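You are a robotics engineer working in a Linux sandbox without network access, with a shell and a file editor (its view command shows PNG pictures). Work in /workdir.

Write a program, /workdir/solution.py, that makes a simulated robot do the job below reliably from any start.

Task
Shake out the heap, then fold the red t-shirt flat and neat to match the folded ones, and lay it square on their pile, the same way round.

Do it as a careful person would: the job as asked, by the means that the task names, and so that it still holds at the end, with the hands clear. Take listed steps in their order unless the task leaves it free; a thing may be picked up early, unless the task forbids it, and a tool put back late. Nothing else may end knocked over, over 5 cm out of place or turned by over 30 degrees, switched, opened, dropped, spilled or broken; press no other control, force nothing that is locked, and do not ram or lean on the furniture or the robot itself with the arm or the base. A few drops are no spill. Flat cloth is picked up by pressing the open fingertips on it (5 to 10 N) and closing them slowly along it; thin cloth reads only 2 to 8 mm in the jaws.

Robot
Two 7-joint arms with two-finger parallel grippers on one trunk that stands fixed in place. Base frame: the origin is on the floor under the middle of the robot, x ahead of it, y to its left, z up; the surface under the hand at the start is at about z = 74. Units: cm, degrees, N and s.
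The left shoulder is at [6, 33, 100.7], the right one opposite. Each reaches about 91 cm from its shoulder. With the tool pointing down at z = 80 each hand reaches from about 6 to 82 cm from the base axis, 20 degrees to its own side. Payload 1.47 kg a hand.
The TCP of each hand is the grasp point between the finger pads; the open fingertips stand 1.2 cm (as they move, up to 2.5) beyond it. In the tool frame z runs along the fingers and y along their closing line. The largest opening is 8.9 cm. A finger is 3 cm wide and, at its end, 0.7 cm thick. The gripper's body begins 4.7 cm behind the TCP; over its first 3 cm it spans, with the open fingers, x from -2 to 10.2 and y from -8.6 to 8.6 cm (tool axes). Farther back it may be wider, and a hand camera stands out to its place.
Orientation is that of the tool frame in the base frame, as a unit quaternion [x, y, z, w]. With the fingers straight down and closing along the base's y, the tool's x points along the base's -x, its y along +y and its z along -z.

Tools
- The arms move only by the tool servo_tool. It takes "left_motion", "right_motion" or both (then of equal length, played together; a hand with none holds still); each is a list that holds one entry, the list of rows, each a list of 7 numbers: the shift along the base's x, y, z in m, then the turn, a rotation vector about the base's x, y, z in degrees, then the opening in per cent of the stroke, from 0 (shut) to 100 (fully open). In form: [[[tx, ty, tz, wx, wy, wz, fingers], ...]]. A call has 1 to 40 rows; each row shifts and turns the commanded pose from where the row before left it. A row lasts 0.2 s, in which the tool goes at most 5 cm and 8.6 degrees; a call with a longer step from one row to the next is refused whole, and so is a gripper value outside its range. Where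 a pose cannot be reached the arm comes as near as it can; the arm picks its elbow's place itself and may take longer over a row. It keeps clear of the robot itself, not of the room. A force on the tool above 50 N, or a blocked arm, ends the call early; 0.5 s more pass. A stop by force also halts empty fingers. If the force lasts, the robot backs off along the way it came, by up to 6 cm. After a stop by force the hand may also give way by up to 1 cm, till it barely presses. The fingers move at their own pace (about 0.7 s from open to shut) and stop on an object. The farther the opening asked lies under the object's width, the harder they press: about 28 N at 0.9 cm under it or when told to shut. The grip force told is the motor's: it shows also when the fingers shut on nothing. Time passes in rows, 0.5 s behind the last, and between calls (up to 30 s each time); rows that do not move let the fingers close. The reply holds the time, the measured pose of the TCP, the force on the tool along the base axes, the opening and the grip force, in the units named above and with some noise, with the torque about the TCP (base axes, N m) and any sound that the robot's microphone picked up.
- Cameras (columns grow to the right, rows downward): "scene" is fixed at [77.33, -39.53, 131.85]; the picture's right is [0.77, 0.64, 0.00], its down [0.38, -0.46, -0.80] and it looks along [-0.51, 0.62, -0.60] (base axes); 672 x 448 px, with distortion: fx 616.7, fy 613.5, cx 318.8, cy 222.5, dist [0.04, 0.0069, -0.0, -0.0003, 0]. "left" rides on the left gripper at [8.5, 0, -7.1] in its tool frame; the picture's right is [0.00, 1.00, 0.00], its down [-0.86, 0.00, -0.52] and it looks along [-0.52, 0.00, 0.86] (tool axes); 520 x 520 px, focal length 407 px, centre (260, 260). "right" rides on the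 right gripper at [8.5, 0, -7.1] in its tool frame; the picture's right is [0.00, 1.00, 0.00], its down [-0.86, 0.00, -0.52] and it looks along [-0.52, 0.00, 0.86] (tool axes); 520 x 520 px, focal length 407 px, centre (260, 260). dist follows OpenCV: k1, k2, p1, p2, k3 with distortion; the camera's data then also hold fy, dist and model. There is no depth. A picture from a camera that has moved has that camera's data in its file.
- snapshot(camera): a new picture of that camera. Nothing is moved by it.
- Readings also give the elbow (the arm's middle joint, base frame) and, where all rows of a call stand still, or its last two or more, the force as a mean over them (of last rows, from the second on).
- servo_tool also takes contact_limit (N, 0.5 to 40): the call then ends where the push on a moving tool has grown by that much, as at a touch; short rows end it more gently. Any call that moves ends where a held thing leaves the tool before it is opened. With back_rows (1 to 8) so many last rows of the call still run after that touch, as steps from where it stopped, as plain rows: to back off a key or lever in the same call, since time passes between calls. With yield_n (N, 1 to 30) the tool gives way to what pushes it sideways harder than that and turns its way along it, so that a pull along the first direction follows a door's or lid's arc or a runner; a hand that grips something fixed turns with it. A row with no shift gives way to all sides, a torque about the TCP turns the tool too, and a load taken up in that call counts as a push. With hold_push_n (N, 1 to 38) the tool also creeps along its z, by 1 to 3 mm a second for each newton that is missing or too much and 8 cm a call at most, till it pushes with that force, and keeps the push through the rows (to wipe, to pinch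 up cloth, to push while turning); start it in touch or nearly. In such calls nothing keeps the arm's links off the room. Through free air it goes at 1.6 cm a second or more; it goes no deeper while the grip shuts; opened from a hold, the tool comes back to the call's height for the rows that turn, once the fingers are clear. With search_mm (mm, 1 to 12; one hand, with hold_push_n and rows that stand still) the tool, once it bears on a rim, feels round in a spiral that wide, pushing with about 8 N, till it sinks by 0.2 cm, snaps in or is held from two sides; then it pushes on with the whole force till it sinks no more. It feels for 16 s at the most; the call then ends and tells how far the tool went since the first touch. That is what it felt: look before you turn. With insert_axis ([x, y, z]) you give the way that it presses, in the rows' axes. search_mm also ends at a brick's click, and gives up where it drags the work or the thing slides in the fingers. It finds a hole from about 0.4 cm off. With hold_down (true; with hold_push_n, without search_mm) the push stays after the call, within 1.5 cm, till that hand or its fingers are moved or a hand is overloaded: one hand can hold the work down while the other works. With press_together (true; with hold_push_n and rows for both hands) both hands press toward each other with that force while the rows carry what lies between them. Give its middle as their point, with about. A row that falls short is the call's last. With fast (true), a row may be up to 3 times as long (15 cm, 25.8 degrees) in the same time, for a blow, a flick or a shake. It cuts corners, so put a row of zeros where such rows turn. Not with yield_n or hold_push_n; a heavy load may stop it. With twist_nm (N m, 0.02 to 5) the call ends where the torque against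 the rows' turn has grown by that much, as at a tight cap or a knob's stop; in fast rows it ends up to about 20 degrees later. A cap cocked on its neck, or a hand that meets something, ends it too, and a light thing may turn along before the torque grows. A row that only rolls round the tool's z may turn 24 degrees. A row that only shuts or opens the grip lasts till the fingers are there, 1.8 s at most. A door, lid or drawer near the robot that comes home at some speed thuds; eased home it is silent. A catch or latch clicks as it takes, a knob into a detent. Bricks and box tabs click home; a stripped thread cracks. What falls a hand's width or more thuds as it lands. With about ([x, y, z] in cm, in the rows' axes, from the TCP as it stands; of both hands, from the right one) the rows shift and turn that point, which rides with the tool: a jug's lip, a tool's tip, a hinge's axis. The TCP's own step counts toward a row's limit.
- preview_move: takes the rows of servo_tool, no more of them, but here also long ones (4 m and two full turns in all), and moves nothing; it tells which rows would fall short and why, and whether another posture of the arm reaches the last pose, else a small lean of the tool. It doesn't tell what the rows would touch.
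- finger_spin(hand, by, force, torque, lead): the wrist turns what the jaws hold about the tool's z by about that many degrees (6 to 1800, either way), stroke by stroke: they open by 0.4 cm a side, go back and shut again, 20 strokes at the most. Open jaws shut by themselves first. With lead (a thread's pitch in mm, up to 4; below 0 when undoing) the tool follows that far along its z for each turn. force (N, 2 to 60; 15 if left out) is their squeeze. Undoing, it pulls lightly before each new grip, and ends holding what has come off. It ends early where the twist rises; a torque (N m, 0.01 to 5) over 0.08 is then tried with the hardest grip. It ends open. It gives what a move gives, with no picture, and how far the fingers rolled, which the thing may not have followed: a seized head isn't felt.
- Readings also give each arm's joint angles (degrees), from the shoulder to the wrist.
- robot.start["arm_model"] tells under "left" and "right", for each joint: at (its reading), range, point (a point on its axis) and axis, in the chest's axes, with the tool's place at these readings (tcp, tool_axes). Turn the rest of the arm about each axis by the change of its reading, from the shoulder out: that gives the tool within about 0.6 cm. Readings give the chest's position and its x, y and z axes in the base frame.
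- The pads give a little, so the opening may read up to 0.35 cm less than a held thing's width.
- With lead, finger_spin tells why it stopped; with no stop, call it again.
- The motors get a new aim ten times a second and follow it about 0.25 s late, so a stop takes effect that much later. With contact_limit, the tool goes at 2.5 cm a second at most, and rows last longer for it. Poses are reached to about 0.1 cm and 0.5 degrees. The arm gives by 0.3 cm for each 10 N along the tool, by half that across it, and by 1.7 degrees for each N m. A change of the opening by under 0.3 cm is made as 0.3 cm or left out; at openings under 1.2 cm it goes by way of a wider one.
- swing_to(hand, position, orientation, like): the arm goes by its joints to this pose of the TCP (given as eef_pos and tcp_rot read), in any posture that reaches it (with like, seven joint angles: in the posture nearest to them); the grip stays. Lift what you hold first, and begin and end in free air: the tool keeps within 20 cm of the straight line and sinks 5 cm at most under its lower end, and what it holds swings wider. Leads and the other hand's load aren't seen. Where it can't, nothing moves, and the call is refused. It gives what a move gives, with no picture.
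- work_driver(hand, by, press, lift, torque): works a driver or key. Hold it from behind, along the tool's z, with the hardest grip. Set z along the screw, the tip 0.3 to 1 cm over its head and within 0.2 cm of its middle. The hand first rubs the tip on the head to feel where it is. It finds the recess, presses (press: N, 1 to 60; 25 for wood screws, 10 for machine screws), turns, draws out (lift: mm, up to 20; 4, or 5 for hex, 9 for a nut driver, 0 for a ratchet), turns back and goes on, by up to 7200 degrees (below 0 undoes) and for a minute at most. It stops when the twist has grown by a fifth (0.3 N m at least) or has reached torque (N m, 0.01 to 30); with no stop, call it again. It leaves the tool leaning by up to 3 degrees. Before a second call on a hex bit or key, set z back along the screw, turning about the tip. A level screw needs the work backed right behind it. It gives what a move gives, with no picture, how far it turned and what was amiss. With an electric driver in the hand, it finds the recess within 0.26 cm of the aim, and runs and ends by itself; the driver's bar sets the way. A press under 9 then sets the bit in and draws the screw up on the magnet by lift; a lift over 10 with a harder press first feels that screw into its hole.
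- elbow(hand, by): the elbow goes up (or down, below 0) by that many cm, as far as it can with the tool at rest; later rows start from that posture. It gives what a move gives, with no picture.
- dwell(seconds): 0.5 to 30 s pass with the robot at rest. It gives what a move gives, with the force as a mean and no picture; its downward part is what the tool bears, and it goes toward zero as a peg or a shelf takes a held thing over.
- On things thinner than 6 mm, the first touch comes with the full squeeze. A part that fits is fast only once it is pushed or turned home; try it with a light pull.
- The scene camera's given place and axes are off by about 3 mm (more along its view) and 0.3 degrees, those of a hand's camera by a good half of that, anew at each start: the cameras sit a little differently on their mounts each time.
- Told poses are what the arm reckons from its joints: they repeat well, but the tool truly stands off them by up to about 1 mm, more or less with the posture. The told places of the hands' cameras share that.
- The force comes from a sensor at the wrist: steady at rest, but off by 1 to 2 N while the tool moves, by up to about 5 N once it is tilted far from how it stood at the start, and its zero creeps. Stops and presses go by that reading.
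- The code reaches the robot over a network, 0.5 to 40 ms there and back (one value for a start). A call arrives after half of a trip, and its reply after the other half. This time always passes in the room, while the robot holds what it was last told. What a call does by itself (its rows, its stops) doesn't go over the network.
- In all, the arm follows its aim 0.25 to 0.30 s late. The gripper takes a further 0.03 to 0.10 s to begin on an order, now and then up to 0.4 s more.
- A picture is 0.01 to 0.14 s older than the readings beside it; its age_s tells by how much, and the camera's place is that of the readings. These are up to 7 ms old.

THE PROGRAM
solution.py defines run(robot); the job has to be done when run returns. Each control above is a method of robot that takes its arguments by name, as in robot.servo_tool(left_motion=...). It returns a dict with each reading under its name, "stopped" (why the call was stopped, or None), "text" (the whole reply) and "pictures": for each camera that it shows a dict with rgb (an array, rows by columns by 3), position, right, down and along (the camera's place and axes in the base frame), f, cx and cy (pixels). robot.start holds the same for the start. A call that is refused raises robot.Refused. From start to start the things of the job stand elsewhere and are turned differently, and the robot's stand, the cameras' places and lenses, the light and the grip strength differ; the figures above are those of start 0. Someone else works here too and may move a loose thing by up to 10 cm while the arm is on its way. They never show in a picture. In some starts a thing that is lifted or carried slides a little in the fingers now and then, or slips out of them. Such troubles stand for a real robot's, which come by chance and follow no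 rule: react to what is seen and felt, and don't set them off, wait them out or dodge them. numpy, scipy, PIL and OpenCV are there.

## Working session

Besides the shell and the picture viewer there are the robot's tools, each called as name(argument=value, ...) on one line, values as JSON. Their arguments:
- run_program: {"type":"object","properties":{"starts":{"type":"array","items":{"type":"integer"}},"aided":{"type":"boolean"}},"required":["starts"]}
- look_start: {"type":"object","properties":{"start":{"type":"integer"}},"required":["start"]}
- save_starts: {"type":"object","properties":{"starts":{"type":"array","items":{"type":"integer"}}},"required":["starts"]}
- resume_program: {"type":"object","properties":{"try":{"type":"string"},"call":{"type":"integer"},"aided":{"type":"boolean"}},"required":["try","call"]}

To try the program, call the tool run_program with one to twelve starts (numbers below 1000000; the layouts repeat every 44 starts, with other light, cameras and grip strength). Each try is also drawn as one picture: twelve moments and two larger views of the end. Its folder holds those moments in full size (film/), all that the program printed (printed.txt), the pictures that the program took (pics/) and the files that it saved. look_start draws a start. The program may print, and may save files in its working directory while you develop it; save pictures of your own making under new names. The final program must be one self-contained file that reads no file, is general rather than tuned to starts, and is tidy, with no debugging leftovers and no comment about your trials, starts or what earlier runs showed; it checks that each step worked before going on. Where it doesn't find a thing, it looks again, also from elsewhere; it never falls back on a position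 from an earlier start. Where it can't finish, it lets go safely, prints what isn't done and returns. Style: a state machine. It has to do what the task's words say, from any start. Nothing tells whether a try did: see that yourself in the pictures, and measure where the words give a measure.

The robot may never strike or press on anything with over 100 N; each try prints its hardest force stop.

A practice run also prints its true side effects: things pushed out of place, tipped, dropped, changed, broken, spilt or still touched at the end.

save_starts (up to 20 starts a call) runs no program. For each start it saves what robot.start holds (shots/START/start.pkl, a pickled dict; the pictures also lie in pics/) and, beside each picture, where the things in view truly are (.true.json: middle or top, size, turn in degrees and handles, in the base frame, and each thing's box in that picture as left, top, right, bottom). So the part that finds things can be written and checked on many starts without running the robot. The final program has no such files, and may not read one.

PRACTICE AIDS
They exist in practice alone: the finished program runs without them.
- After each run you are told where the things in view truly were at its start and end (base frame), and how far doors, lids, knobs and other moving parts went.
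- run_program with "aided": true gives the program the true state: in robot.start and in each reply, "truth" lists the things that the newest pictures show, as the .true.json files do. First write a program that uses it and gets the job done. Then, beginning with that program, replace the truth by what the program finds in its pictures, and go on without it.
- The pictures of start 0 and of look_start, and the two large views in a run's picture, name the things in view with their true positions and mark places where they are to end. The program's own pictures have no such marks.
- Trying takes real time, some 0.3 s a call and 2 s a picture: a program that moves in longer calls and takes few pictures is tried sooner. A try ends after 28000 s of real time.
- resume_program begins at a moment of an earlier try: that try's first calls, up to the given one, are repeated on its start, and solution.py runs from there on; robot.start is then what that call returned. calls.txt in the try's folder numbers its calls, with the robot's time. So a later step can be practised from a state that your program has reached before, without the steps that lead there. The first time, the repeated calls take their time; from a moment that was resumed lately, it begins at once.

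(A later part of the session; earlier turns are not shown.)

```bash
cd /workdir && cat src/dev.py src/main.py build.sh tmp/sheet.py tmp/f2.py tmp/main_a.py; ls tmp runs
```

```text
# ---- development only
import time, pickle
np.set_printoptions(precision=1, suppress=True, linewidth=220)
T0 = time.time()
import builtins
def print(*a):
    with open('log.txt', 'a') as f: builtins.print(*a, file=f)
def say(*a):
    print(*a); builtins.print(*a)
_call = Hands.call
_N = [0]
def _logged(self, name, **a):
    t = time.time(); c = self.state['clock']
    r = _call(self, name, **a)
    _N[0] += 1
    s = self.state
    if name == 'snapshot':
        print(f"#{_N[0]} snap {a['camera']}")
        pickle.dump({'pic': r['pictures'][a['camera']], 'truth': r.get('truth'), 'state': {k: v for k, v in s.items() if k not in ('pictures', 'text', 'arm_model')}}, open(f"s{_N[0]:03d}_{a['camera']}.pkl", 'wb'))
        return r
    n = max([len(v[0]) for k, v in a.items() if k.endswith('_motion')] or [0])
    o = {k: v for k, v in a.items() if not k.endswith('_motion') and name == 'servo_tool'}
    print(f"#{_N[0]} {name[:5]} n={n} {o or ''} t={s['clock']} (+{s['clock']-c:.1f}, wall {time.time()-t:.0f}/{time.time()-T0:.0f})", 'STOP ' + str(r['stopped']) if r.get('stopped') else '')
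    for h in SIDES:
        if h + '_motion' in a or a.get('hand') == h:
            print(f"     {h[0]} {self.pos(h)} F{self.force(h)} w{self.width(h)} j{np.round(s[h+'_joint angles']).astype(int)} e{np.round(s[h+'_elbow']).astype(int)}")
    known = ('clock', 'left_', 'right_', 'chest', 'left joints allow', 'right joints allow')
    extra = [l for l in r['text'].split('\n') if not l.startswith(known)]
    if extra: print('     TEXT', ' | '.join(extra)[:400])
    return r
Hands.call = _logged
def truth(h):
    for t in h.state.get('truth') or []:
        if 'work' in t['name']: return t
def tell(h, tag=''):
    t = truth(h)
    print('==', tag, *([] if t is None else ['H', t['own_corners'][:2], 'S', t['own_corners'][2:], 'N', t['neck'], 'open', t['lies_open'], 'top', t['top_z']]))
def save_map(name, colour):
    cv2.imwrite(f'{_N[0]:03d}_{name}.png', colour[::-1, ::-1, ::-1])
def snap(job, *cams):
    for c in cams: job.hands.picture(c)
    tell(job.hands)
def note(job, name, polys=(), spots=(), colour=None):
    tell(job.hands, name)
    S = 2
    im = cv2.resize(job.view.colour if colour is None else colour, None, fx=S, fy=S, interpolation=cv2.INTER_CUBIC)
    px = lambda P: np.round(((np.atleast_2d(P) - (X0, Y0)) / CELL * S + (S - 1) / 2)[:, ::-1]).astype(int)
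    for P in polys: cv2.polylines(im, [px(P)], True, (0, 255, 0), 1)
    for p in spots: cv2.circle(im, tuple(int(v) for v in px(p)[0]), 4, (0, 255, 255), -1)
    t = job.table
    i0, i1 = max(int((t.near - 8 - X0) * 8), 0), int((t.far + 2 - X0) * 8)
    j1 = int((t.left + 6 - Y0) * 8); j0 = max(j1 - (1080 if name.startswith('p') else 760), 0)
    save_map(name, im[i0:i1, j0:j1])
def side_views(job):
    h, pile = job.hands, job.pile
    p = at(pile.origin + (-8, 42), 92)
    h.follow({'left': [(p + vec(0, 0, 20), aim(-50, 70), STROKE), (p, aim(-80, 100), STROKE)]})
    snap(job, 'left')
    say('truth top', (truth(h) or {}).get('top_z'))
    h.follow({'left': [(p + vec(0, 0, 20), aim(-50, 70), STROKE)]})
    job.withdraw(['left'])

def run(robot):
    Job(robot).run()
#!/bin/bash
cd /workdir; cat src/lib.py src/job.py src/dev.py ${1:-src/main.py} > solution.py; python3 -c "import solution"; date
# contact sheet: sheet.py RUN kinds starts...   kinds: comma list of map names (packet is cropped), 'side' = side view
import sys,glob,cv2,numpy as np,pickle,re
sys.path.insert(0,'/workdir/tmp')
from mont import mont
run,kinds,H,W=sys.argv[1],sys.argv[2].split(','),int(sys.argv[3]),int(sys.argv[4])
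dirs=[f'/workdir/runs/{run}_start{k}' for k in sys.argv[5:]] or sorted(glob.glob(f'/workdir/runs/{run}_start*'),key=lambda d:int(d.split('start')[1]))
ims=[]
for d in dirs:
    for k in kinds:
        if k=='side':
            fs=[f"{d}/s{int(f.split('/')[-1][:3])+2:03d}_left.pkl" for f in sorted(glob.glob(f'{d}/*_packet.png'))]
        elif k.startswith('scene'):
            fs=sorted(glob.glob(f'{d}/s*_scene.pkl'))[int(k[5:]):][:1]
        else: fs=sorted(glob.glob(f'{d}/*_{k}.png'))
        for f in fs:
            if f.endswith('pkl'):
                try: im=pickle.load(open(f,'rb'))['pic']['rgb'][...,::-1].copy()
                except FileNotFoundError: continue
                if k=='side': im=im[130:400]
            else:
                im=cv2.imread(f)
                if k.startswith('p'):
                    g=(im[...,1]==255)&(im[...,2]==0); i,j=np.nonzero(g); ci,cj=int(i.mean()),int(j.mean())
                    im=np.pad(im,((220,220),(220,220),(0,0)))[ci+10:ci+430,cj+20:cj+420].copy()
            im=cv2.resize(im,(im.shape[1]*H//im.shape[0],H),interpolation=cv2.INTER_AREA)
            cv2.putText(im,d.split('start')[1]+' '+f.split('/')[-1][:-4],(3,14),0,0.5,(0,255,255),1); ims.append(im)
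mont(ims,H,W)
import sys; sys.path[:0]=['/workdir','/workdir/tmp']
import fake, solution as S, pickle, numpy as np
R='/workdir/runs/007_start0/'; Q='/workdir/runs/012_start0/'
P=[R+'s003_left.pkl',R+'s004_right.pkl',R+'s006_left.pkl',R+'s007_right.pkl',R+'s017_left.pkl',R+'s030_left.pkl',R+'s031_right.pkl',Q+'s018_left.pkl',Q+'s019_right.pkl',Q+'s018_left.pkl',Q+'s019_right.pkl']
class F(fake.Fake):
    def snapshot(s,camera):
        if camera=='scene': return s.out(pictures={camera:s.start['pictures']['scene']})
        import inspect
        names=[f.function for f in inspect.stack()]
        if 'look_at_pile' in names: f=R+'s004_right.pkl'
        elif s.pics: f=s.pics.pop(0)
        else: f=Q+('s018_left.pkl' if camera=='left' else 's019_right.pkl')
        return s.out(pictures={camera:pickle.load(open(f,'rb'))['pic']})
r=F(P,'/workdir/shots/0/start.pkl')
S.run(r)

def resumed(robot, near, far, left, pile):
    job = Job(robot)
    job.table = Table.__new__(Table); job.table.near, job.table.far, job.table.left = near, far, left
    job.pile = Frame(pile[:2], pile[2])
    return job

def run(robot):
    resumed(robot, 30.0, 89.25, 52.75, (56.4, -51.2, -16)).run('fold_half')
runs:
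002_start1
005_start0
006_start0
006_start1
007_start0
007_start1
007_start2
007_start9
008_start0
009_start0
010_start0
011_start0
012_start0
013_start0
013_start1
013_start2
013_start9
014_start11
014_start12
014_start14
014_start15
014_start16
014_start17
014_start18
014_start19
014_start21
014_start22
014_start4
014_start6
015_start25
015_start27
015_start28
015_start30
015_start31
015_start32
015_start36
015_start37
015_start39
015_start41
015_start43
016_start0
016_start1
016_start2
016_start23
016_start30
016_start37
016_start6
016_start9

tmp:
all_layouts.pkl
f1.py
f2.py
fake.py
job_v1.py
job_v2.py
job_v3.py
job_v4.py
layouts.pkl
layouts.py
lib_v4.py
m.png
main_a.py
main_b.py
main_c.py
main_s.py
mont.py
reach.py
sheet.py
t1.py
t2.py
t3.py
t4.py
t5.py
t6.py
t7.py
t8.py
t9.py
w
```

```bash
cd /workdir && python3 tmp/sheet.py 016 diag,flat,half,packet 300 1800 0 1 2 9 && cp tmp/m.png tmp/m1.png && python3 tmp/sheet.py 016 diag,flat,half,packet 300 1800 6 23 30 37 && cp tmp/m.png tmp/m2.png; cat tmp/mont.py; ls runs/016_start0; cat shots/0/pics/*scene*.true.json 2>/dev/null | head -80
```

```text
import sys, cv2, numpy as np, glob, os
def mont(files, h=400, W=2000, out='/workdir/tmp/m.png', label=True):
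    ims=[]
    for f in files:
        im=cv2.imread(f) if isinstance(f,str) else f
        im=cv2.resize(im,(int(im.shape[1]*h/im.shape[0]),h),interpolation=cv2.INTER_AREA)
        if isinstance(f,str) and label: cv2.putText(im,f.split('runs/')[-1].replace('pics/','').replace('.png','').replace('start',''),(3,14),0,0.5,(0,255,255),1)
        ims.append(im)
    rows=[[]]
    for im in ims:
        if sum(i.shape[1] for i in rows[-1])+im.shape[1]>W: rows.append([])
        rows[-1].append(im)
    rows=[np.hstack(r) for r in rows]; w=max(r.shape[1] for r in rows)
    cv2.imwrite(out,np.vstack([np.pad(r,((0,0),(0,w-r.shape[1]),(0,0))) for r in rows]))
if __name__=='__main__':
    mont([f for f in sys.argv[3:] if os.path.exists(f)],int(sys.argv[1]),int(sys.argv[2]))
004_pile.png
008_heap.png
019_tail.png
034_diag.png
051_flat.png
068_halved.png
070_pile.png
077_pile.png
084_pile.png
087_half.png
104_packet.png
116_pile.png
123_pile.png
130_pile.png
137_pile.png
calls.txt
film
film.png
log.txt
pics
printed.txt
s003_left.pkl
s004_right.pkl
s007_left.pkl
s008_right.pkl
s019_left.pkl
s033_left.pkl
s034_right.pkl
s045_scene.pkl
s050_left.pkl
s051_right.pkl
s052_scene.pkl
s061_scene.pkl
s067_left.pkl
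s068_right.pkl
s070_right.pkl
s077_right.pkl
s084_right.pkl
s086_left.pkl
s087_right.pkl
s095_scene.pkl
s097_scene.pkl
s099_scene.pkl
s104_right.pkl
s106_left.pkl
s116_right.pkl
s123_right.pkl
s130_right.pkl
s137_right.pkl
solution.py
{"time_s": 0.0, "things": [{"name": "red work t-shirt", "centre": [50.7, -3.7, 78.4], "corners": [[41.7, 3.4, 74.3], [44.1, -18.2, 74.7], [61.5, -10.9, 75.0], [57.0, 3.8, 80.1]], "top_z": 88.4, "own_corners": [[41.3, -4.5, 74.3], [51.7, -1.9, 74.2], [42.6, -16.2, 75.2], [43.8, 2.2, 74.1]], "lies_open": 0.12, "neck": [61.6, -6.9, 74.4], "box": [199, 276, 437, 456]}, {"name": "folded red t-shirt", "centre": [56.4, -51.2, 76.9], "size": [28.6, 37.2, 2.0], "yaw": -106.0, "tilt": 0, "foot_top_z": [76.0, 77.9]}, {"name": "folded red t-shirt", "centre": [57.9, -50.5, 74.9], "size": [28.6, 37.2, 2.0], "yaw": -109.0, "tilt": 0, "foot_top_z": [73.6, 76.2]}]}
```

View /workdir/tmp/m1.png

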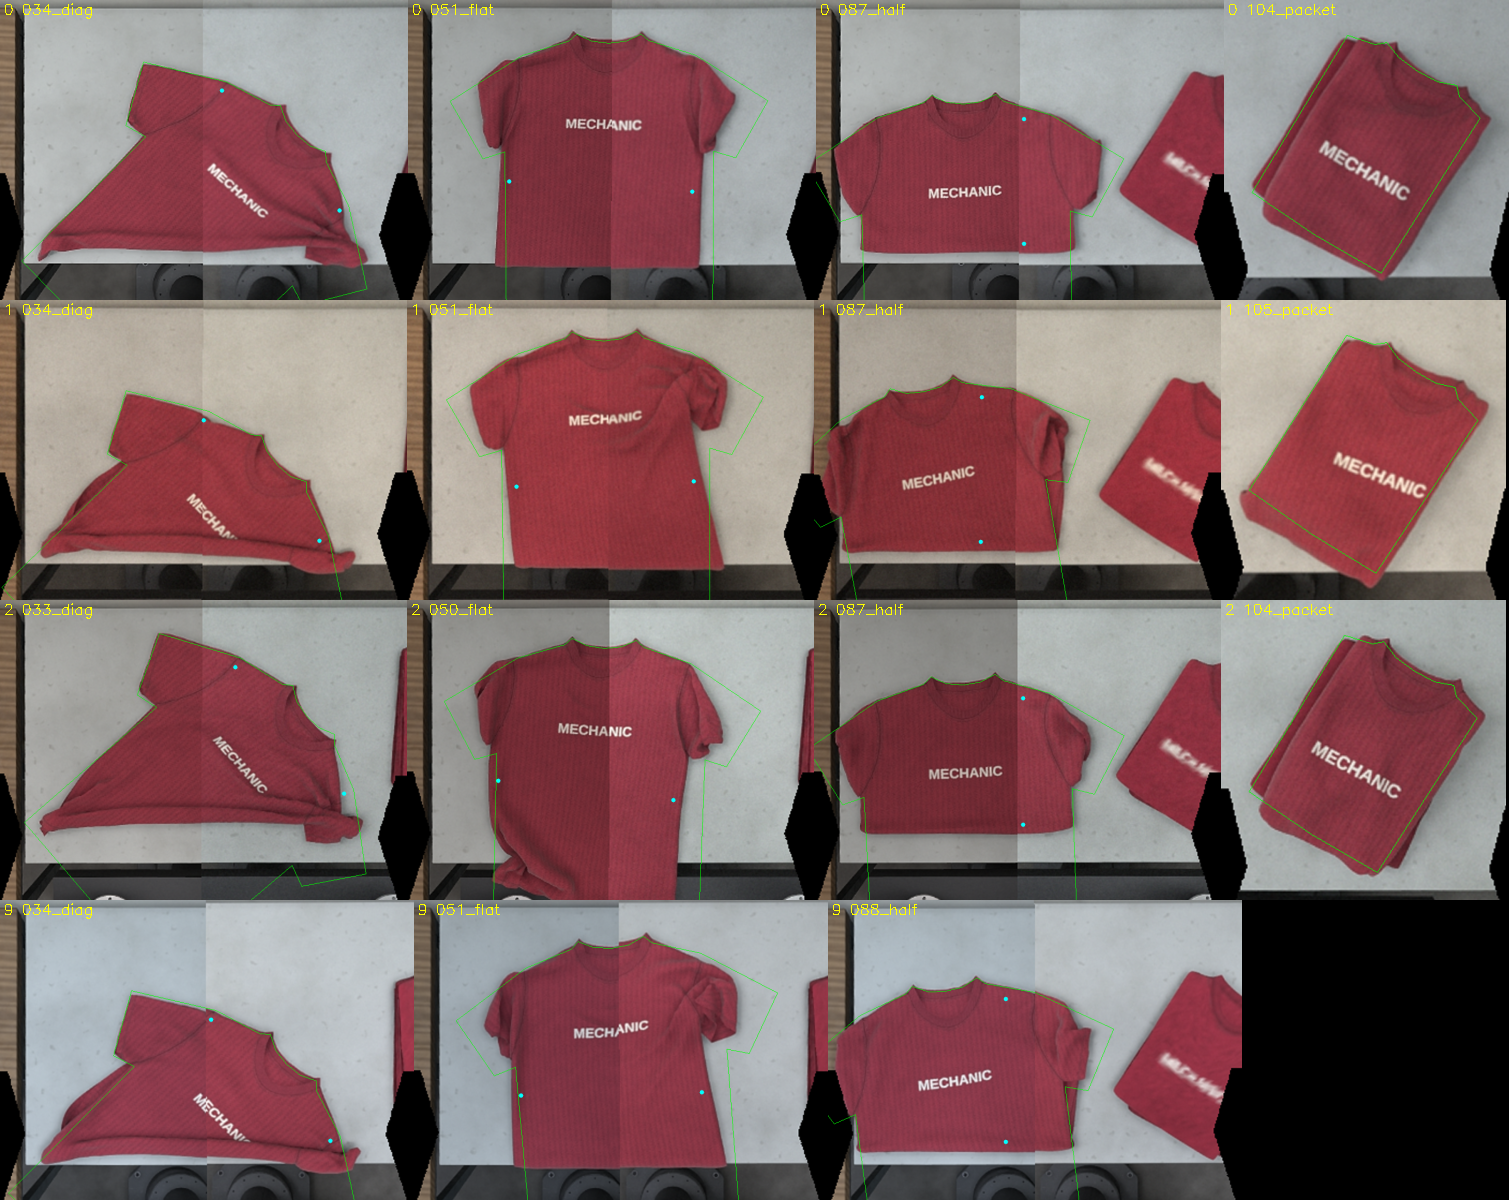

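View /workdir/tmp/m2.png

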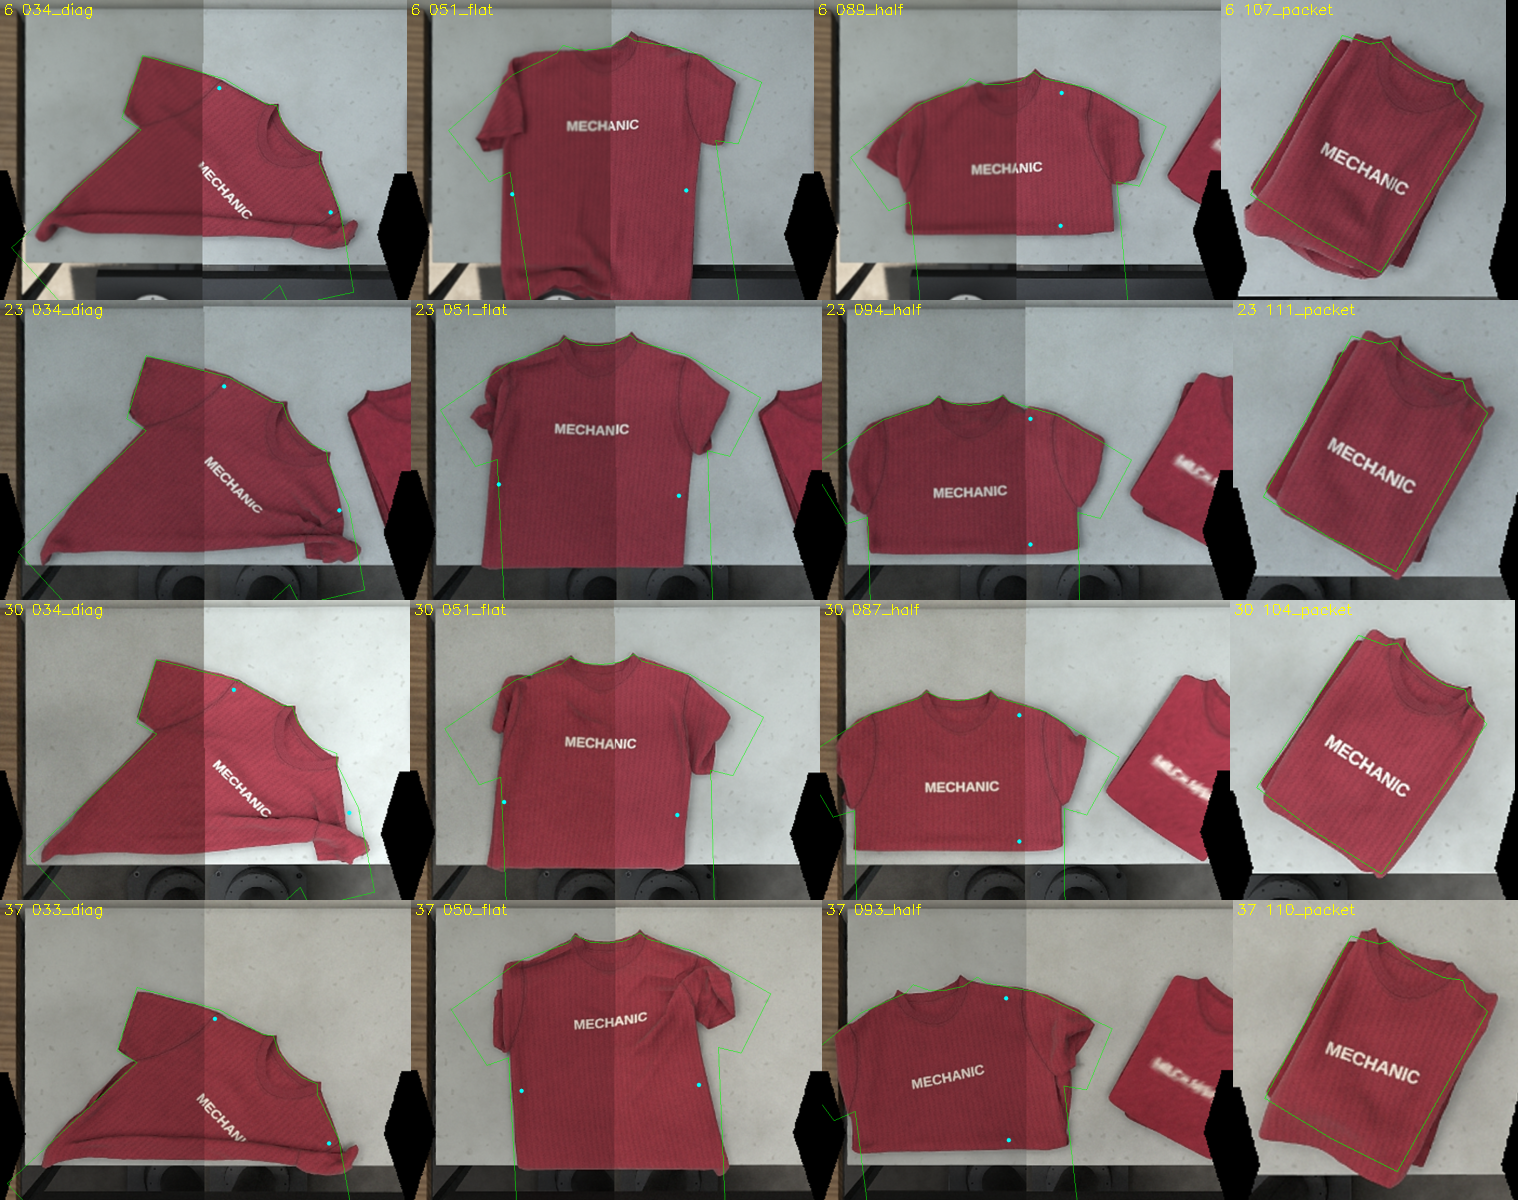

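```bash
cd /workdir && python3 tmp/sheet.py 016 side 380 1500; grep -h -E "packet|truth top|^half|^P |S fit|D fit" runs/016_start{0,2,23,30}/log.txt; cat runs/016_start0/printed.txt | tail -20
```

```text
D fit [ 61.2 -11.9] -45 117 print 30.3125
S fit [83.2 11.9] 0 -3 sides [-23.4  23.2] print 30.4375
half [69.  24.2] 1 0 line [-36.5  -3. ] sides [-25.5  23.5]
P widths 0.65 0.48 pull 2.8138631490297072
packet length [array([-17.5,  15.7]), array([-20. ,  17.1]), array([-18.7,  17.2]), array([-18.3,  16.6])] width [array([-14.8,  14. ]), array([-14.8,  14. ]), array([-15.3,  14.2])]
== packet H [[59.3, -37.2, 79.2], [59.7, -41.4, 78.7]] S [[59.2, -35.1, 79.6], [50.5, -40.4, 78.0]] N [66.7, -42.9, 78.1] open 0.29 top 82.7
truth top 82.7
D fit [ 55.4 -14.5] -49 104 print 28.3125
S fit [72.  12.5] -2 -6 sides [-22.  23.] print 28.8125
half [63.5 23.8] 2 0 line [-36.7  -2.7] sides [-25.3  23.7]
P widths 0.44 0.48 pull 0.8490722527485552
packet length [array([-16.8,  16.1]), array([-20.3,  17.8]), array([-18.9,  18.5]), array([-19.3,  16.8])] width [array([-15.7,  13.8]), array([-14.4,  13.6]), array([-14.6,  13.6])]
== packet H [[50.9, -38.3, 78.9], [51.3, -40.4, 79.1]] S [[53.1, -32.2, 78.7], [41.9, -41.4, 78.0]] N [60.5, -41.9, 78.1] open 0.28 top 82.3
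truth top 82.3
D fit [ 61.6 -12.1] -47 109 print 30.75
S fit [82.5 15.2] 2 -4 sides [-23.   22.7] print 33.4375
half [68.7 24.1] 1 0 line [-36.2  -2.7] sides [-24.9  23.4]
P widths 0.68 0.4 pull 2.680401177217181
packet length [array([-17. ,  16.9]), array([-17.8,  18.2]), array([-17.9,  17.8]), array([-18.1,  16.4])] width [array([-14.8,  13.6]), array([-15. ,  13.2]), array([-14.2,  13.4])]
== packet H [[64.1, -37.9, 78.4], [60.5, -42.3, 79.2]] S [[59.7, -32.9, 78.8], [52.7, -41.7, 78.0]] N [68.0, -42.0, 78.1] open 0.28 top 81.6
truth top 81.6
D fit [ 66.1 -19. ] -47 112 print 25.3125
S fit [83.3  9.4] 2 -4 sides [-22.2  22. ] print 29.3125
half [75.  21.7] 1 0 line [-36.7  -3. ] sides [-23.7  23.8]
P widths 0.48 0.44 pull 1.9043560182403452
packet length [array([-18.5,  17.1]), array([-18.8,  18.4]), array([-18.4,  17.9]), array([-18.5,  15.7])] width [array([-14. ,  13.1]), array([-14.5,  13.2]), array([-13.5,  13.5])]
== packet H [[65.0, -39.8, 79.0], [62.5, -44.5, 78.4]] S [[64.6, -32.2, 79.2], [55.9, -39.9, 78.0]] N [71.3, -43.2, 78.1] open 0.28 top 81.7
truth top 81.7
D fit [ 61.2 -11.9] -45 117 print 30.3125
S span 42.0
S fit [83.2 11.9] 0 -3 sides [-23.4  23.2] print 30.4375
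H span 46.9
push ('right', 25) 90.0 [ -4.  -15.6] -> [ 62.2 -39. ] -33
  at [ 61.9 -41.3] -32 goal [ 53.5 -33. ] -35
drag [-8.4  8.3]
  at [ 53.5 -33. ] -32 goal [ 53.5 -33. ] -35
half [69.  24.2] 1 0 line [-36.5  -3. ] sides [-25.5  23.5]
P widths 0.65 0.48 pull 2.8138631490297072
packet length [array([-17.5,  15.7]), array([-20. ,  17.1]), array([-18.7,  17.2]), array([-18.3,  16.6])] width [array([-14.8,  14. ]), array([-14.8,  14. ]), array([-15.3,  14.2])]
truth top 82.7
push ('left', 25) 0.0 [-19.4   0. ] -> [ 62.  -38.3] -32
  at [ 62.5 -40. ] -32 goal [ 56.3 -51.6] -17
push ('right', 0) -90.0 [-0.  15.6] -> [ 58.3 -46.8] -32
  at [ 57.  -48.4] -33 goal [ 56.3 -51.6] -17
push ('right', 25) 90.0 [  4.  -15.6] -> [ 59.  -44.9] -28
  at [ 57.4 -46.3] -26 goal [ 56.3 -51.6] -17
push ('right', 25) -90.0 [-6.  15.6] -> [ 55.6 -50.9] -17
  at [ 54.5 -50.2] -26 goal [ 56.3 -51.6] -17
```

View /workdir/tmp/m.png

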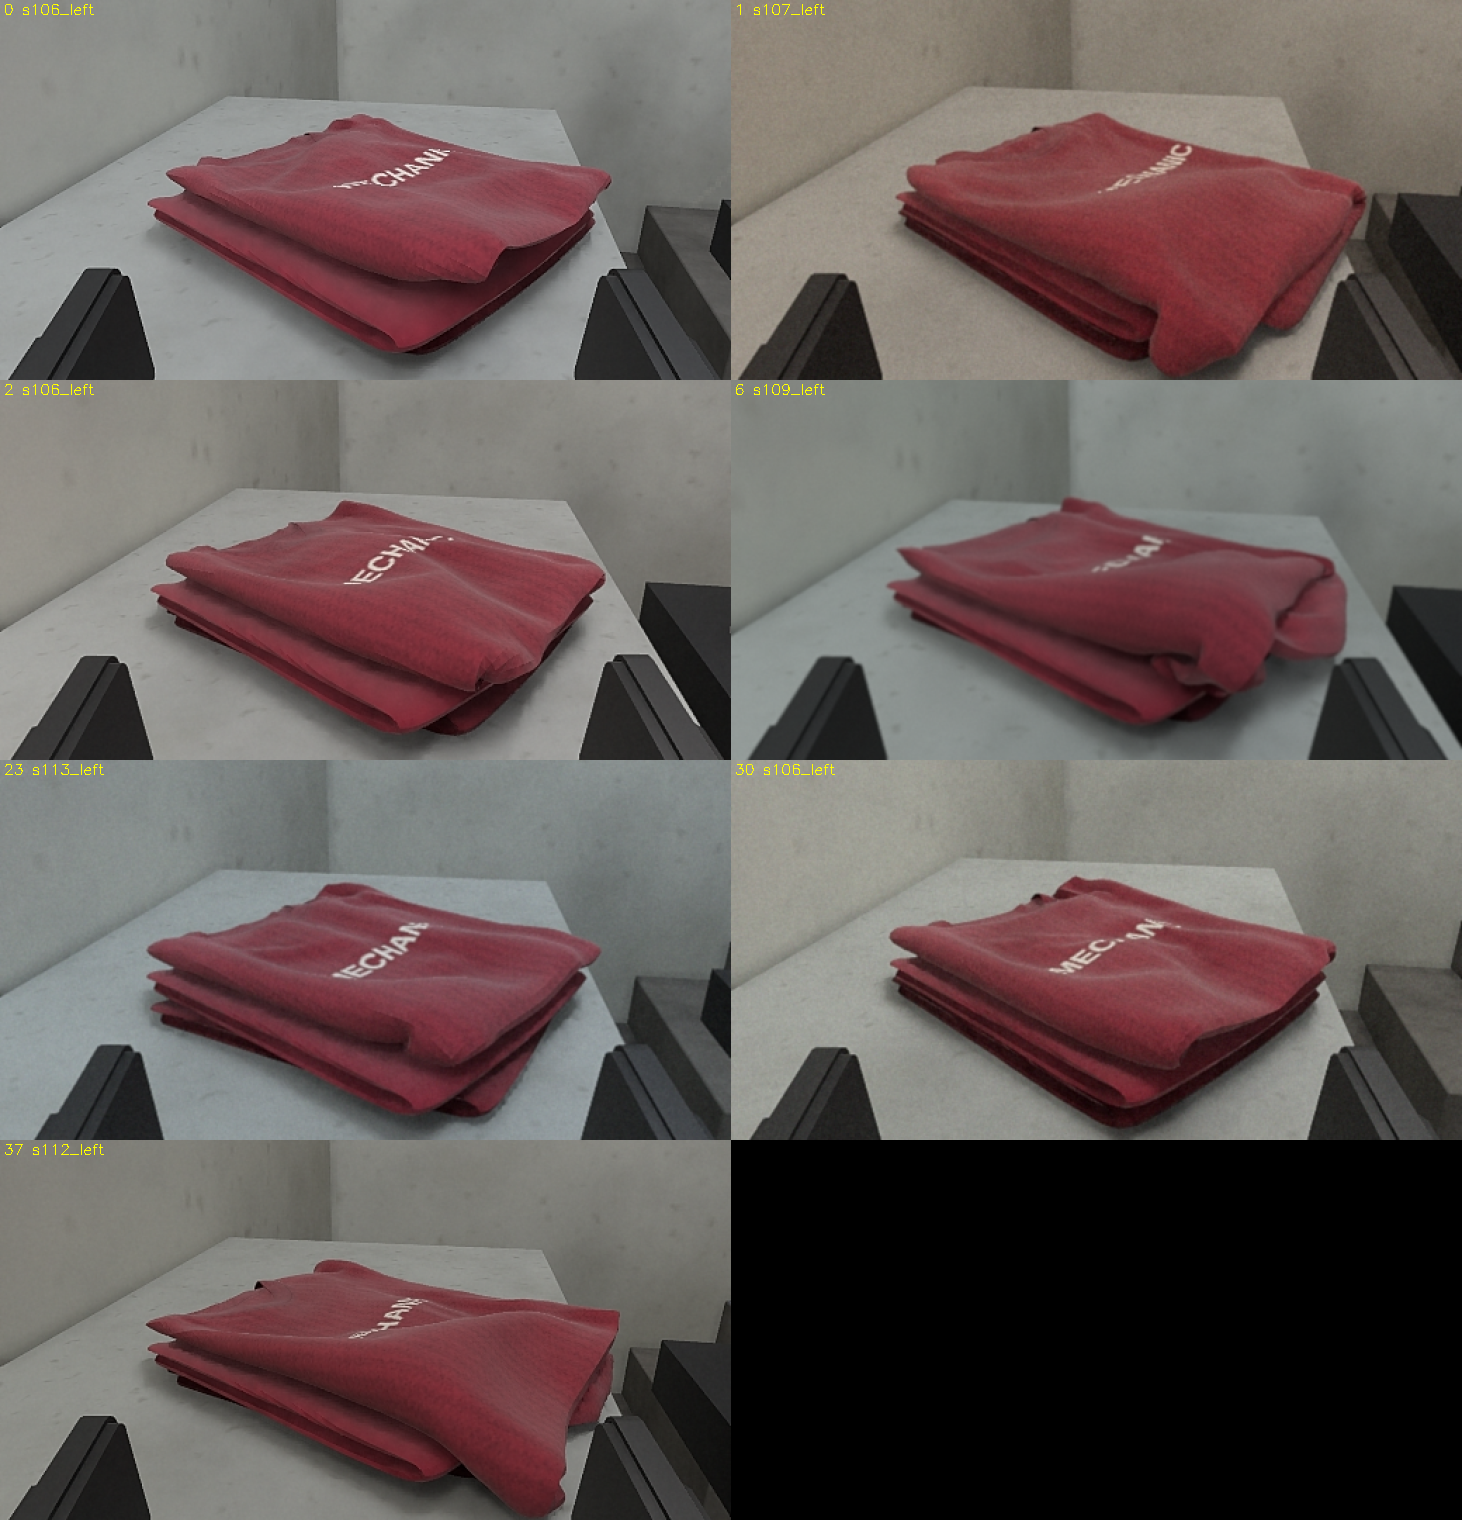

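```bash
cd /workdir && grep -n -A200 "STATE fold_sides" runs/016_start0/log.txt | cut -c1-260 | head -120
```

```text
225:STATE fold_sides
226-#85 servo n=6  t=169.6 (+1.9, wall 1/1157) 
227-     l [ 46.5  30.8 133. ] F[ 0.3  0.  -0.4] w8.87 j[ -6 -32   6 102   3  70   0] e[ -5  31 128]
228-     r [ 46.5  -7.3 133.1] F[-1.  -0.1 -2.5] w8.87 j[  1 -16  33  85 -14  75  35] e[  2 -30 130]
229-#86 snap left
230-#87 snap right
231-half [69.  24.2] 1 0 line [-36.5  -3. ] sides [-25.5  23.5]
232-== half H [[62.0, 47.2, 74.2], [61.7, 0.0, 74.5]] S [[57.5, -4.7, 74.2], [55.8, 50.3, 74.1]] N [67.1, 23.9, 74.2] open 0.53 top 76.6
233-#88 swing n=0  t=171.6 (+2.0, wall 1/1159) 
234-     r [63.  10.2 94.4] F[-0.8  0.1 -1.2] w8.87 j[38 41  1 66 -8 59 43] e[ 24 -18 119]
235-  stance right [63.4 10.2] 0 10
236-#89 swing n=0  t=173.1 (+1.5, wall 1/1160) 
237-     l [34.4 10.2 94.1] F[-0.2  0.   0. ] w8.87 j[ 34 -19   5 140   2  58  38] e[  2  35 130]
238-  stance left [34.5 10.2] 0 0
239-#90 servo n=6  t=174.9 (+1.8, wall 3/1164) 
240-     l [34.5 10.2 77.2] F[ 0.1 -0.1  0.3] w5.0 j[ 32   4   6 151  -1  25  39] e[ 12  29 130]
241-     r [63.  10.2 77.3] F[-0.5 -0.2 -1. ] w5.0 j[38 57  0 65 -8 50 44] e[ 27 -16 112]
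242-#91 servo n=4 {'hold_push_n': 7.0, 'insert_axis': [0, 0, -1]} t=176.2 (+1.3, wall 8/1171) 
243-     l [34.6 10.2 76.7] F[-1.2  0.8  6.9] w5.0 j[ 32   5   6 151  -1  24  39] e[ 12  28 129]
244-     r [63.1 10.3 76.8] F[-1.9 -0.8  6.4] w5.03 j[38 58  0 64 -8 50 44] e[ 28 -16 112]
245-#92 servo n=5 {'hold_push_n': 7.0, 'insert_axis': [0, 0, -1]} t=179.8 (+3.6, wall 26/1197) 
246-     l [34.7 10.2 77. ] F[-0.2  1.9  8.3] w0.71 j[ 32   5   6 151  -1  24  39] e[ 12  28 129]
247-     r [63.1 10.4 77. ] F[-1.  -0.3  6.7] w0.48 j[38 58  0 65 -8 50 44] e[ 28 -16 112]
248-#93 servo n=8  t=181.9 (+2.1, wall 18/1215) 
249-     l [ 34.2  18.3 103.6] F[ 2.3  0.4 -1.1] w0.68 j[ 19 -39  -6 144  21  70   7] e[ -7  38 127]
250-     r [ 63.4  18.  103.1] F[-2.5  0.7 -2. ] w0.48 j[38 36  5 71 -4 38 44] e[ 23 -20 121]
251-#94 servo n=17  t=186.0 (+4.1, wall 31/1245) 
252-     l [ 33.1 -34.4 133.9] F[ 2.1 -1.8 -1.5] w0.65 j[46 19 27 69  1 30 35] e[ 14  21 127]
253-     r [ 57.9 -49.7 134.1] F[-2.6  1.3 -2.4] w0.48 j[  1  -2 -18  71  -1  74  14] e[ 10 -35 130]
254-P widths 0.65 0.48 pull 2.8138631490297072
255-#95 snap scene
256-==  H [[48.5, -52.1, 96.8], [55.5, -49.4, 122.4]] S [[49.1, -49.3, 115.0], [46.5, -44.9, 86.0]] N [61.0, -52.4, 119.7] open 0.08 top 135.6
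257-#96 servo n=13  t=189.1 (+3.1, wall 25/1271) 
258-     l [ 50.5  -6.3 105. ] F[ 0.4 -0.6 -0.4] w0.65 j[16 11 20 96 19 59 -4] e[ 16  28 128]
259-     r [ 75.3 -21.8 104.9] F[-1.  -0.1 -1.8] w0.48 j[15 30 -8 69  5 60 38] e[ 25 -29 123]
260-#97 snap scene
261-==  H [[60.2, -35.5, 81.9], [72.3, -22.3, 93.2]] S [[66.8, -22.3, 84.4], [50.5, -40.4, 78.1]] N [78.4, -24.9, 90.7] open 0.25 top 104.8
262-#98 servo n=11  t=192.1 (+3.0, wall 29/1301) 
263-     l [ 32.9 -34.9  81.9] F[ 0.4 -0.4  1. ] w0.65 j[ 58  55  18  65 -18  51  46] e[ 19   9 114]
264-     r [ 57.6 -50.3  81.9] F[-0.2  0.1  0.6] w0.48 j[ -4  26 -16 110  10  46   6] e[ 23 -36 125]
265-#99 snap scene
266-==  H [[59.3, -37.2, 79.3], [59.7, -41.4, 78.6]] S [[59.1, -35.2, 79.6], [50.5, -40.4, 78.0]] N [66.7, -43.0, 78.1] open 0.27 top 82.7
267-#100 servo n=2  t=193.4 (+1.3, wall 15/1317) 
268-     l [ 32.8 -34.9  82. ] F[-0.6 -0.2  0.5] w3.54 j[ 58  55  18  65 -18  51  46] e[ 19  10 114]
269-     r [ 57.6 -50.3  81.9] F[-0.2 -0.3  0.1] w3.47 j[ -4  26 -16 110  10  46   6] e[ 23 -36 125]
270-#101 servo n=3  t=194.6 (+1.2, wall 10/1328) 
271-     l [ 32.5 -34.2  93.8] F[-0.4 -0.1 -0.5] w3.54 j[ 58  47  19  58 -16  65  44] e[ 18  11 117]
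272-     r [ 57.6 -50.2  93.9] F[-0.2  0.1 -0.3] w3.47 j[ -3  16 -17 102   5  63   9] e[ 19 -35 127]
273-STATE check
274-#102 servo n=17  t=198.5 (+3.9, wall 4/1332) 
275-     l [ 46.6  30.8 133.1] F[ 0.5  0.4 -0.4] w8.87 j[ 29 -33 -13 102 -18  72  15] e[ -3  40 128]
276-#103 servo n=10  t=201.1 (+2.6, wall 3/1335) 
277-     r [ 47.5 -32.9 132.9] F[-1.   0.1 -2.1] w8.87 j[  8 -25  -4  93  -4  78   3] e[ -2 -34 130]
278-#104 snap right
279-packet length [array([-17.5,  15.7]), array([-20. ,  17.1]), array([-18.7,  17.2]), array([-18.3,  16.6])] width [array([-14.8,  14. ]), array([-14.8,  14. ]), array([-15.3,  14.2])]
280-== packet H [[59.3, -37.2, 79.2], [59.7, -41.4, 78.7]] S [[59.2, -35.1, 79.6], [50.5, -40.4, 78.0]] N [66.7, -42.9, 78.1] open 0.29 top 82.7
281-#105 servo n=14  t=205.6 (+4.5, wall 3/1340) STOP stopped in row 14 (left hand): the arm was blocked (forearm on something outside); the commanded pose is now the measured one
282-     l [45.3  8.6 92.4] F[ 0.7 -0.4 -0.4] w8.87 j[  92 -113 -113  149  -28   16  -90] e[12 59 87]
283-     TEXT the left forearm leant on something, up to 34 N | hardest press of base, trunk or arm so far: 34 N | stops so far: 1 | stopped in row 14 (left hand): the arm was blocked (forearm on something outside); the commanded pose is now the measured one
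284-#106 snap left
285-==  H [[59.3, -37.2, 79.2], [59.7, -41.4, 78.7]] S [[59.2, -35.1, 79.6], [50.5, -40.4, 78.0]] N [66.7, -42.9, 78.1] open 0.29 top 82.7
286-truth top 82.7
287-#107 servo n=6  t=207.3 (+1.7, wall 1/1343) 
288-     l [ 45.6   9.  111.9] F[ 0.4  0.4 -0.4] w8.87 j[ 72 -44 -42 158   2  -9 -32] e[  4  51 124]
289-     TEXT hardest press of base, trunk or arm so far: 34 N | stops so far: 1
290-#108 servo n=8  t=209.5 (+2.2, wall 1/1345) 
291-     l [ 46.4  30.7 133.1] F[ 0.3  0.1 -0.3] w8.87 j[ 13 -32  -4 102  -8  70   8] e[ -5  36 128]
292-     TEXT hardest press of base, trunk or arm so far: 34 N | stops so far: 1
293-STATE return_pile
294-#109 swing n=0  t=212.0 (+2.5, wall 1/1346) 
295-     l [ 33.7 -20.6  93.2] F[0.1 0.1 0. ] w8.87 j[ 49  16  18 111 -31  37  56] e[ 13  22 128]
296-     TEXT hardest press of base, trunk or arm so far: 34 N | stops so far: 1
297-#110 servo n=3  t=214.0 (+2.0, wall 1/1348) 
298-     l [ 33.7 -20.6  82.2] F[ 0.1  0.1 -0.1] w8.87 j[ 56  26   8 114 -43  24  68] e[ 15  18 125]
299-     TEXT hardest press of base, trunk or arm so far: 34 N | stops so far: 1
300-#111 servo n=2 {'contact_limit': 8.0} t=216.9 (+2.9, wall 2/1350) 
301-     l [ 33.7 -20.6  76.1] F[ 0.   0.1 -0.1] w8.87 j[ 60  34   2 112 -50  18  76] e[ 16  15 122]
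302-     TEXT hardest press of base, trunk or arm so far: 34 N | stops so far: 1
303-#112 servo n=11  t=219.7 (+2.8, wall 19/1369) 
304-     l [ 45.  -28.   77.2] F[-6.5  4.1 12.8] w9.15 j[ 51  52  10  81 -38  29  55] e[ 22  12 115]
305-     TEXT hardest press of base, trunk or arm so far: 34 N | stops so far: 1
306-#113 servo n=6  t=220.7 (+1.0, wall 4/1373) STOP stopped in row 3 (left hand): the held thing left the tool; the commanded pose is now the measured one
307-     l [ 42.5 -26.1  81.6] F[-0.5 -0.2 -0.5] w8.87 j[ 48  43  15  89 -34  33  51] e[ 21  15 119]
308-     TEXT hardest press of base, trunk or arm so far: 34 N | stops so far: 1 | stopped in row 3 (left hand): the held thing left the tool; the commanded pose is now the measured one
309-push ('left', 25) 0.0 [-19.4   0. ] -> [ 62.  -38.3] -32
310-#114 servo n=16  t=224.4 (+3.7, wall 2/1375) 
311-     l [ 46.5  30.7 133. ] F[ 0.6 -0.2 -1. ] w8.87 j[ 24 -32 -10 102 -14  71  13] e[ -4  39 128]
312-     TEXT hardest press of base, trunk or arm so far: 34 N | stops so far: 1
313-#115 servo n=3  t=225.7 (+1.3, wall 1/1376) 
314-     r [ 56.  -38.3 133. ] F[ 0.2  0.8 -3. ] w8.87 j[  6  -9 -12  79   1  76  -6] e[  7 -34 130]
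315-     TEXT hardest press of base, trunk or arm so far: 34 N | stops so far: 1
316-#116 snap right
317-pile [ 62.5 -40. ] -31.529191366253315 71.82790668517832
318-== pile H [[68.4, -43.3, 79.2], [68.8, -47.5, 78.7]] S [[68.2, -41.1, 79.6], [59.7, -46.6, 78.0]] N [76.2, -48.8, 78.1] open 0.29 top 82.7
319-  at [ 62.5 -40. ] -32 goal [ 56.3 -51.6] -17
320-#117 swing n=0  t=227.7 (+2.0, wall 1/1378) 
321-     r [ 70.3 -23.7  92.9] F[ 0.2 -0.2 -0.5] w8.87 j[  9  39  -1  69   1  73 -51] e[ 28 -30 120]
322-     TEXT hardest press of base, trunk or arm so far: 34 N | stops so far: 1
323-#118 servo n=3  t=228.9 (+1.2, wall 1/1379) 
324-     r [ 72.5 -23.6  81.9] F[ 0.2 -0.1 -0.2] w8.87 j[  8  49  -1  69   1  62 -51] e[ 31 -29 116]
325-     TEXT hardest press of base, trunk or arm so far: 34 N | stops so far: 1
326-#119 servo n=2 {'contact_limit': 8.0} t=231.9 (+3.0, wall 2/1381) 
327-     r [ 72.5 -23.7  75.9] F[ 0.1 -0.5 -0.6] w8.87 j[  8  54   0  70   0  55 -51] e[ 33 -29 114]
328-     TEXT hardest press of base, trunk or arm so far: 34 N | stops so far: 1
329-#120 servo n=9  t=234.2 (+2.3, wall 18/1399) 
330-     r [ 66.5 -33.4  75.9] F[1.7 2.4 1.1] w8.87 j[  0  41  -1  94   1  45 -60] e[ 29 -33 119]
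331-     TEXT hardest press of base, trunk or arm so far: 34 N | stops so far: 1
332-#121 servo n=6  t=236.2 (+2.0, wall 4/1403) 
333-     r [ 68.  -30.9  97.9] F[ 0.3 -0.2  0.2] w8.87 j[  2  30   0  74   0  76 -56] e[ 25 -32 123]
334-     TEXT hardest press of base, trunk or arm so far: 34 N | stops so far: 1
335-push ('right', 0) -90.0 [-0.  15.6] -> [ 58.3 -46.8] -32
336-#122 servo n=9  t=238.5 (+2.3, wall 1/1404) 
337-     r [ 52.4 -46.8 132.9] F[ 0.5  0.7 -2.3] w8.87 j[-10 -11 -10  81  10  78 -20] e[  5 -34 130]
338-     TEXT hardest press of base, trunk or arm so far: 34 N | stops so far: 1
339-#123 snap right
340-pile [ 57.  -48.4] -32.670314204127266 70.14475747489334
341-== pile H [[62.9, -52.2, 79.1], [63.3, -56.4, 78.7]] S [[62.7, -50.0, 79.6], [54.1, -55.4, 78.0]] N [70.6, -57.7, 78.1] open 0.29 top 82.6
342-  at [ 57.  -48.4] -33 goal [ 56.3 -51.6] -17
343-#124 swing n=0  t=241.2 (+2.7, wall 2/1407) 
344-     r [ 49.8 -67.   93.2] F[ 0.1  0.1 -0.3] w8.87 j[ -59   23   14   96   20   69 -111] e[ 15 -46 126]
```

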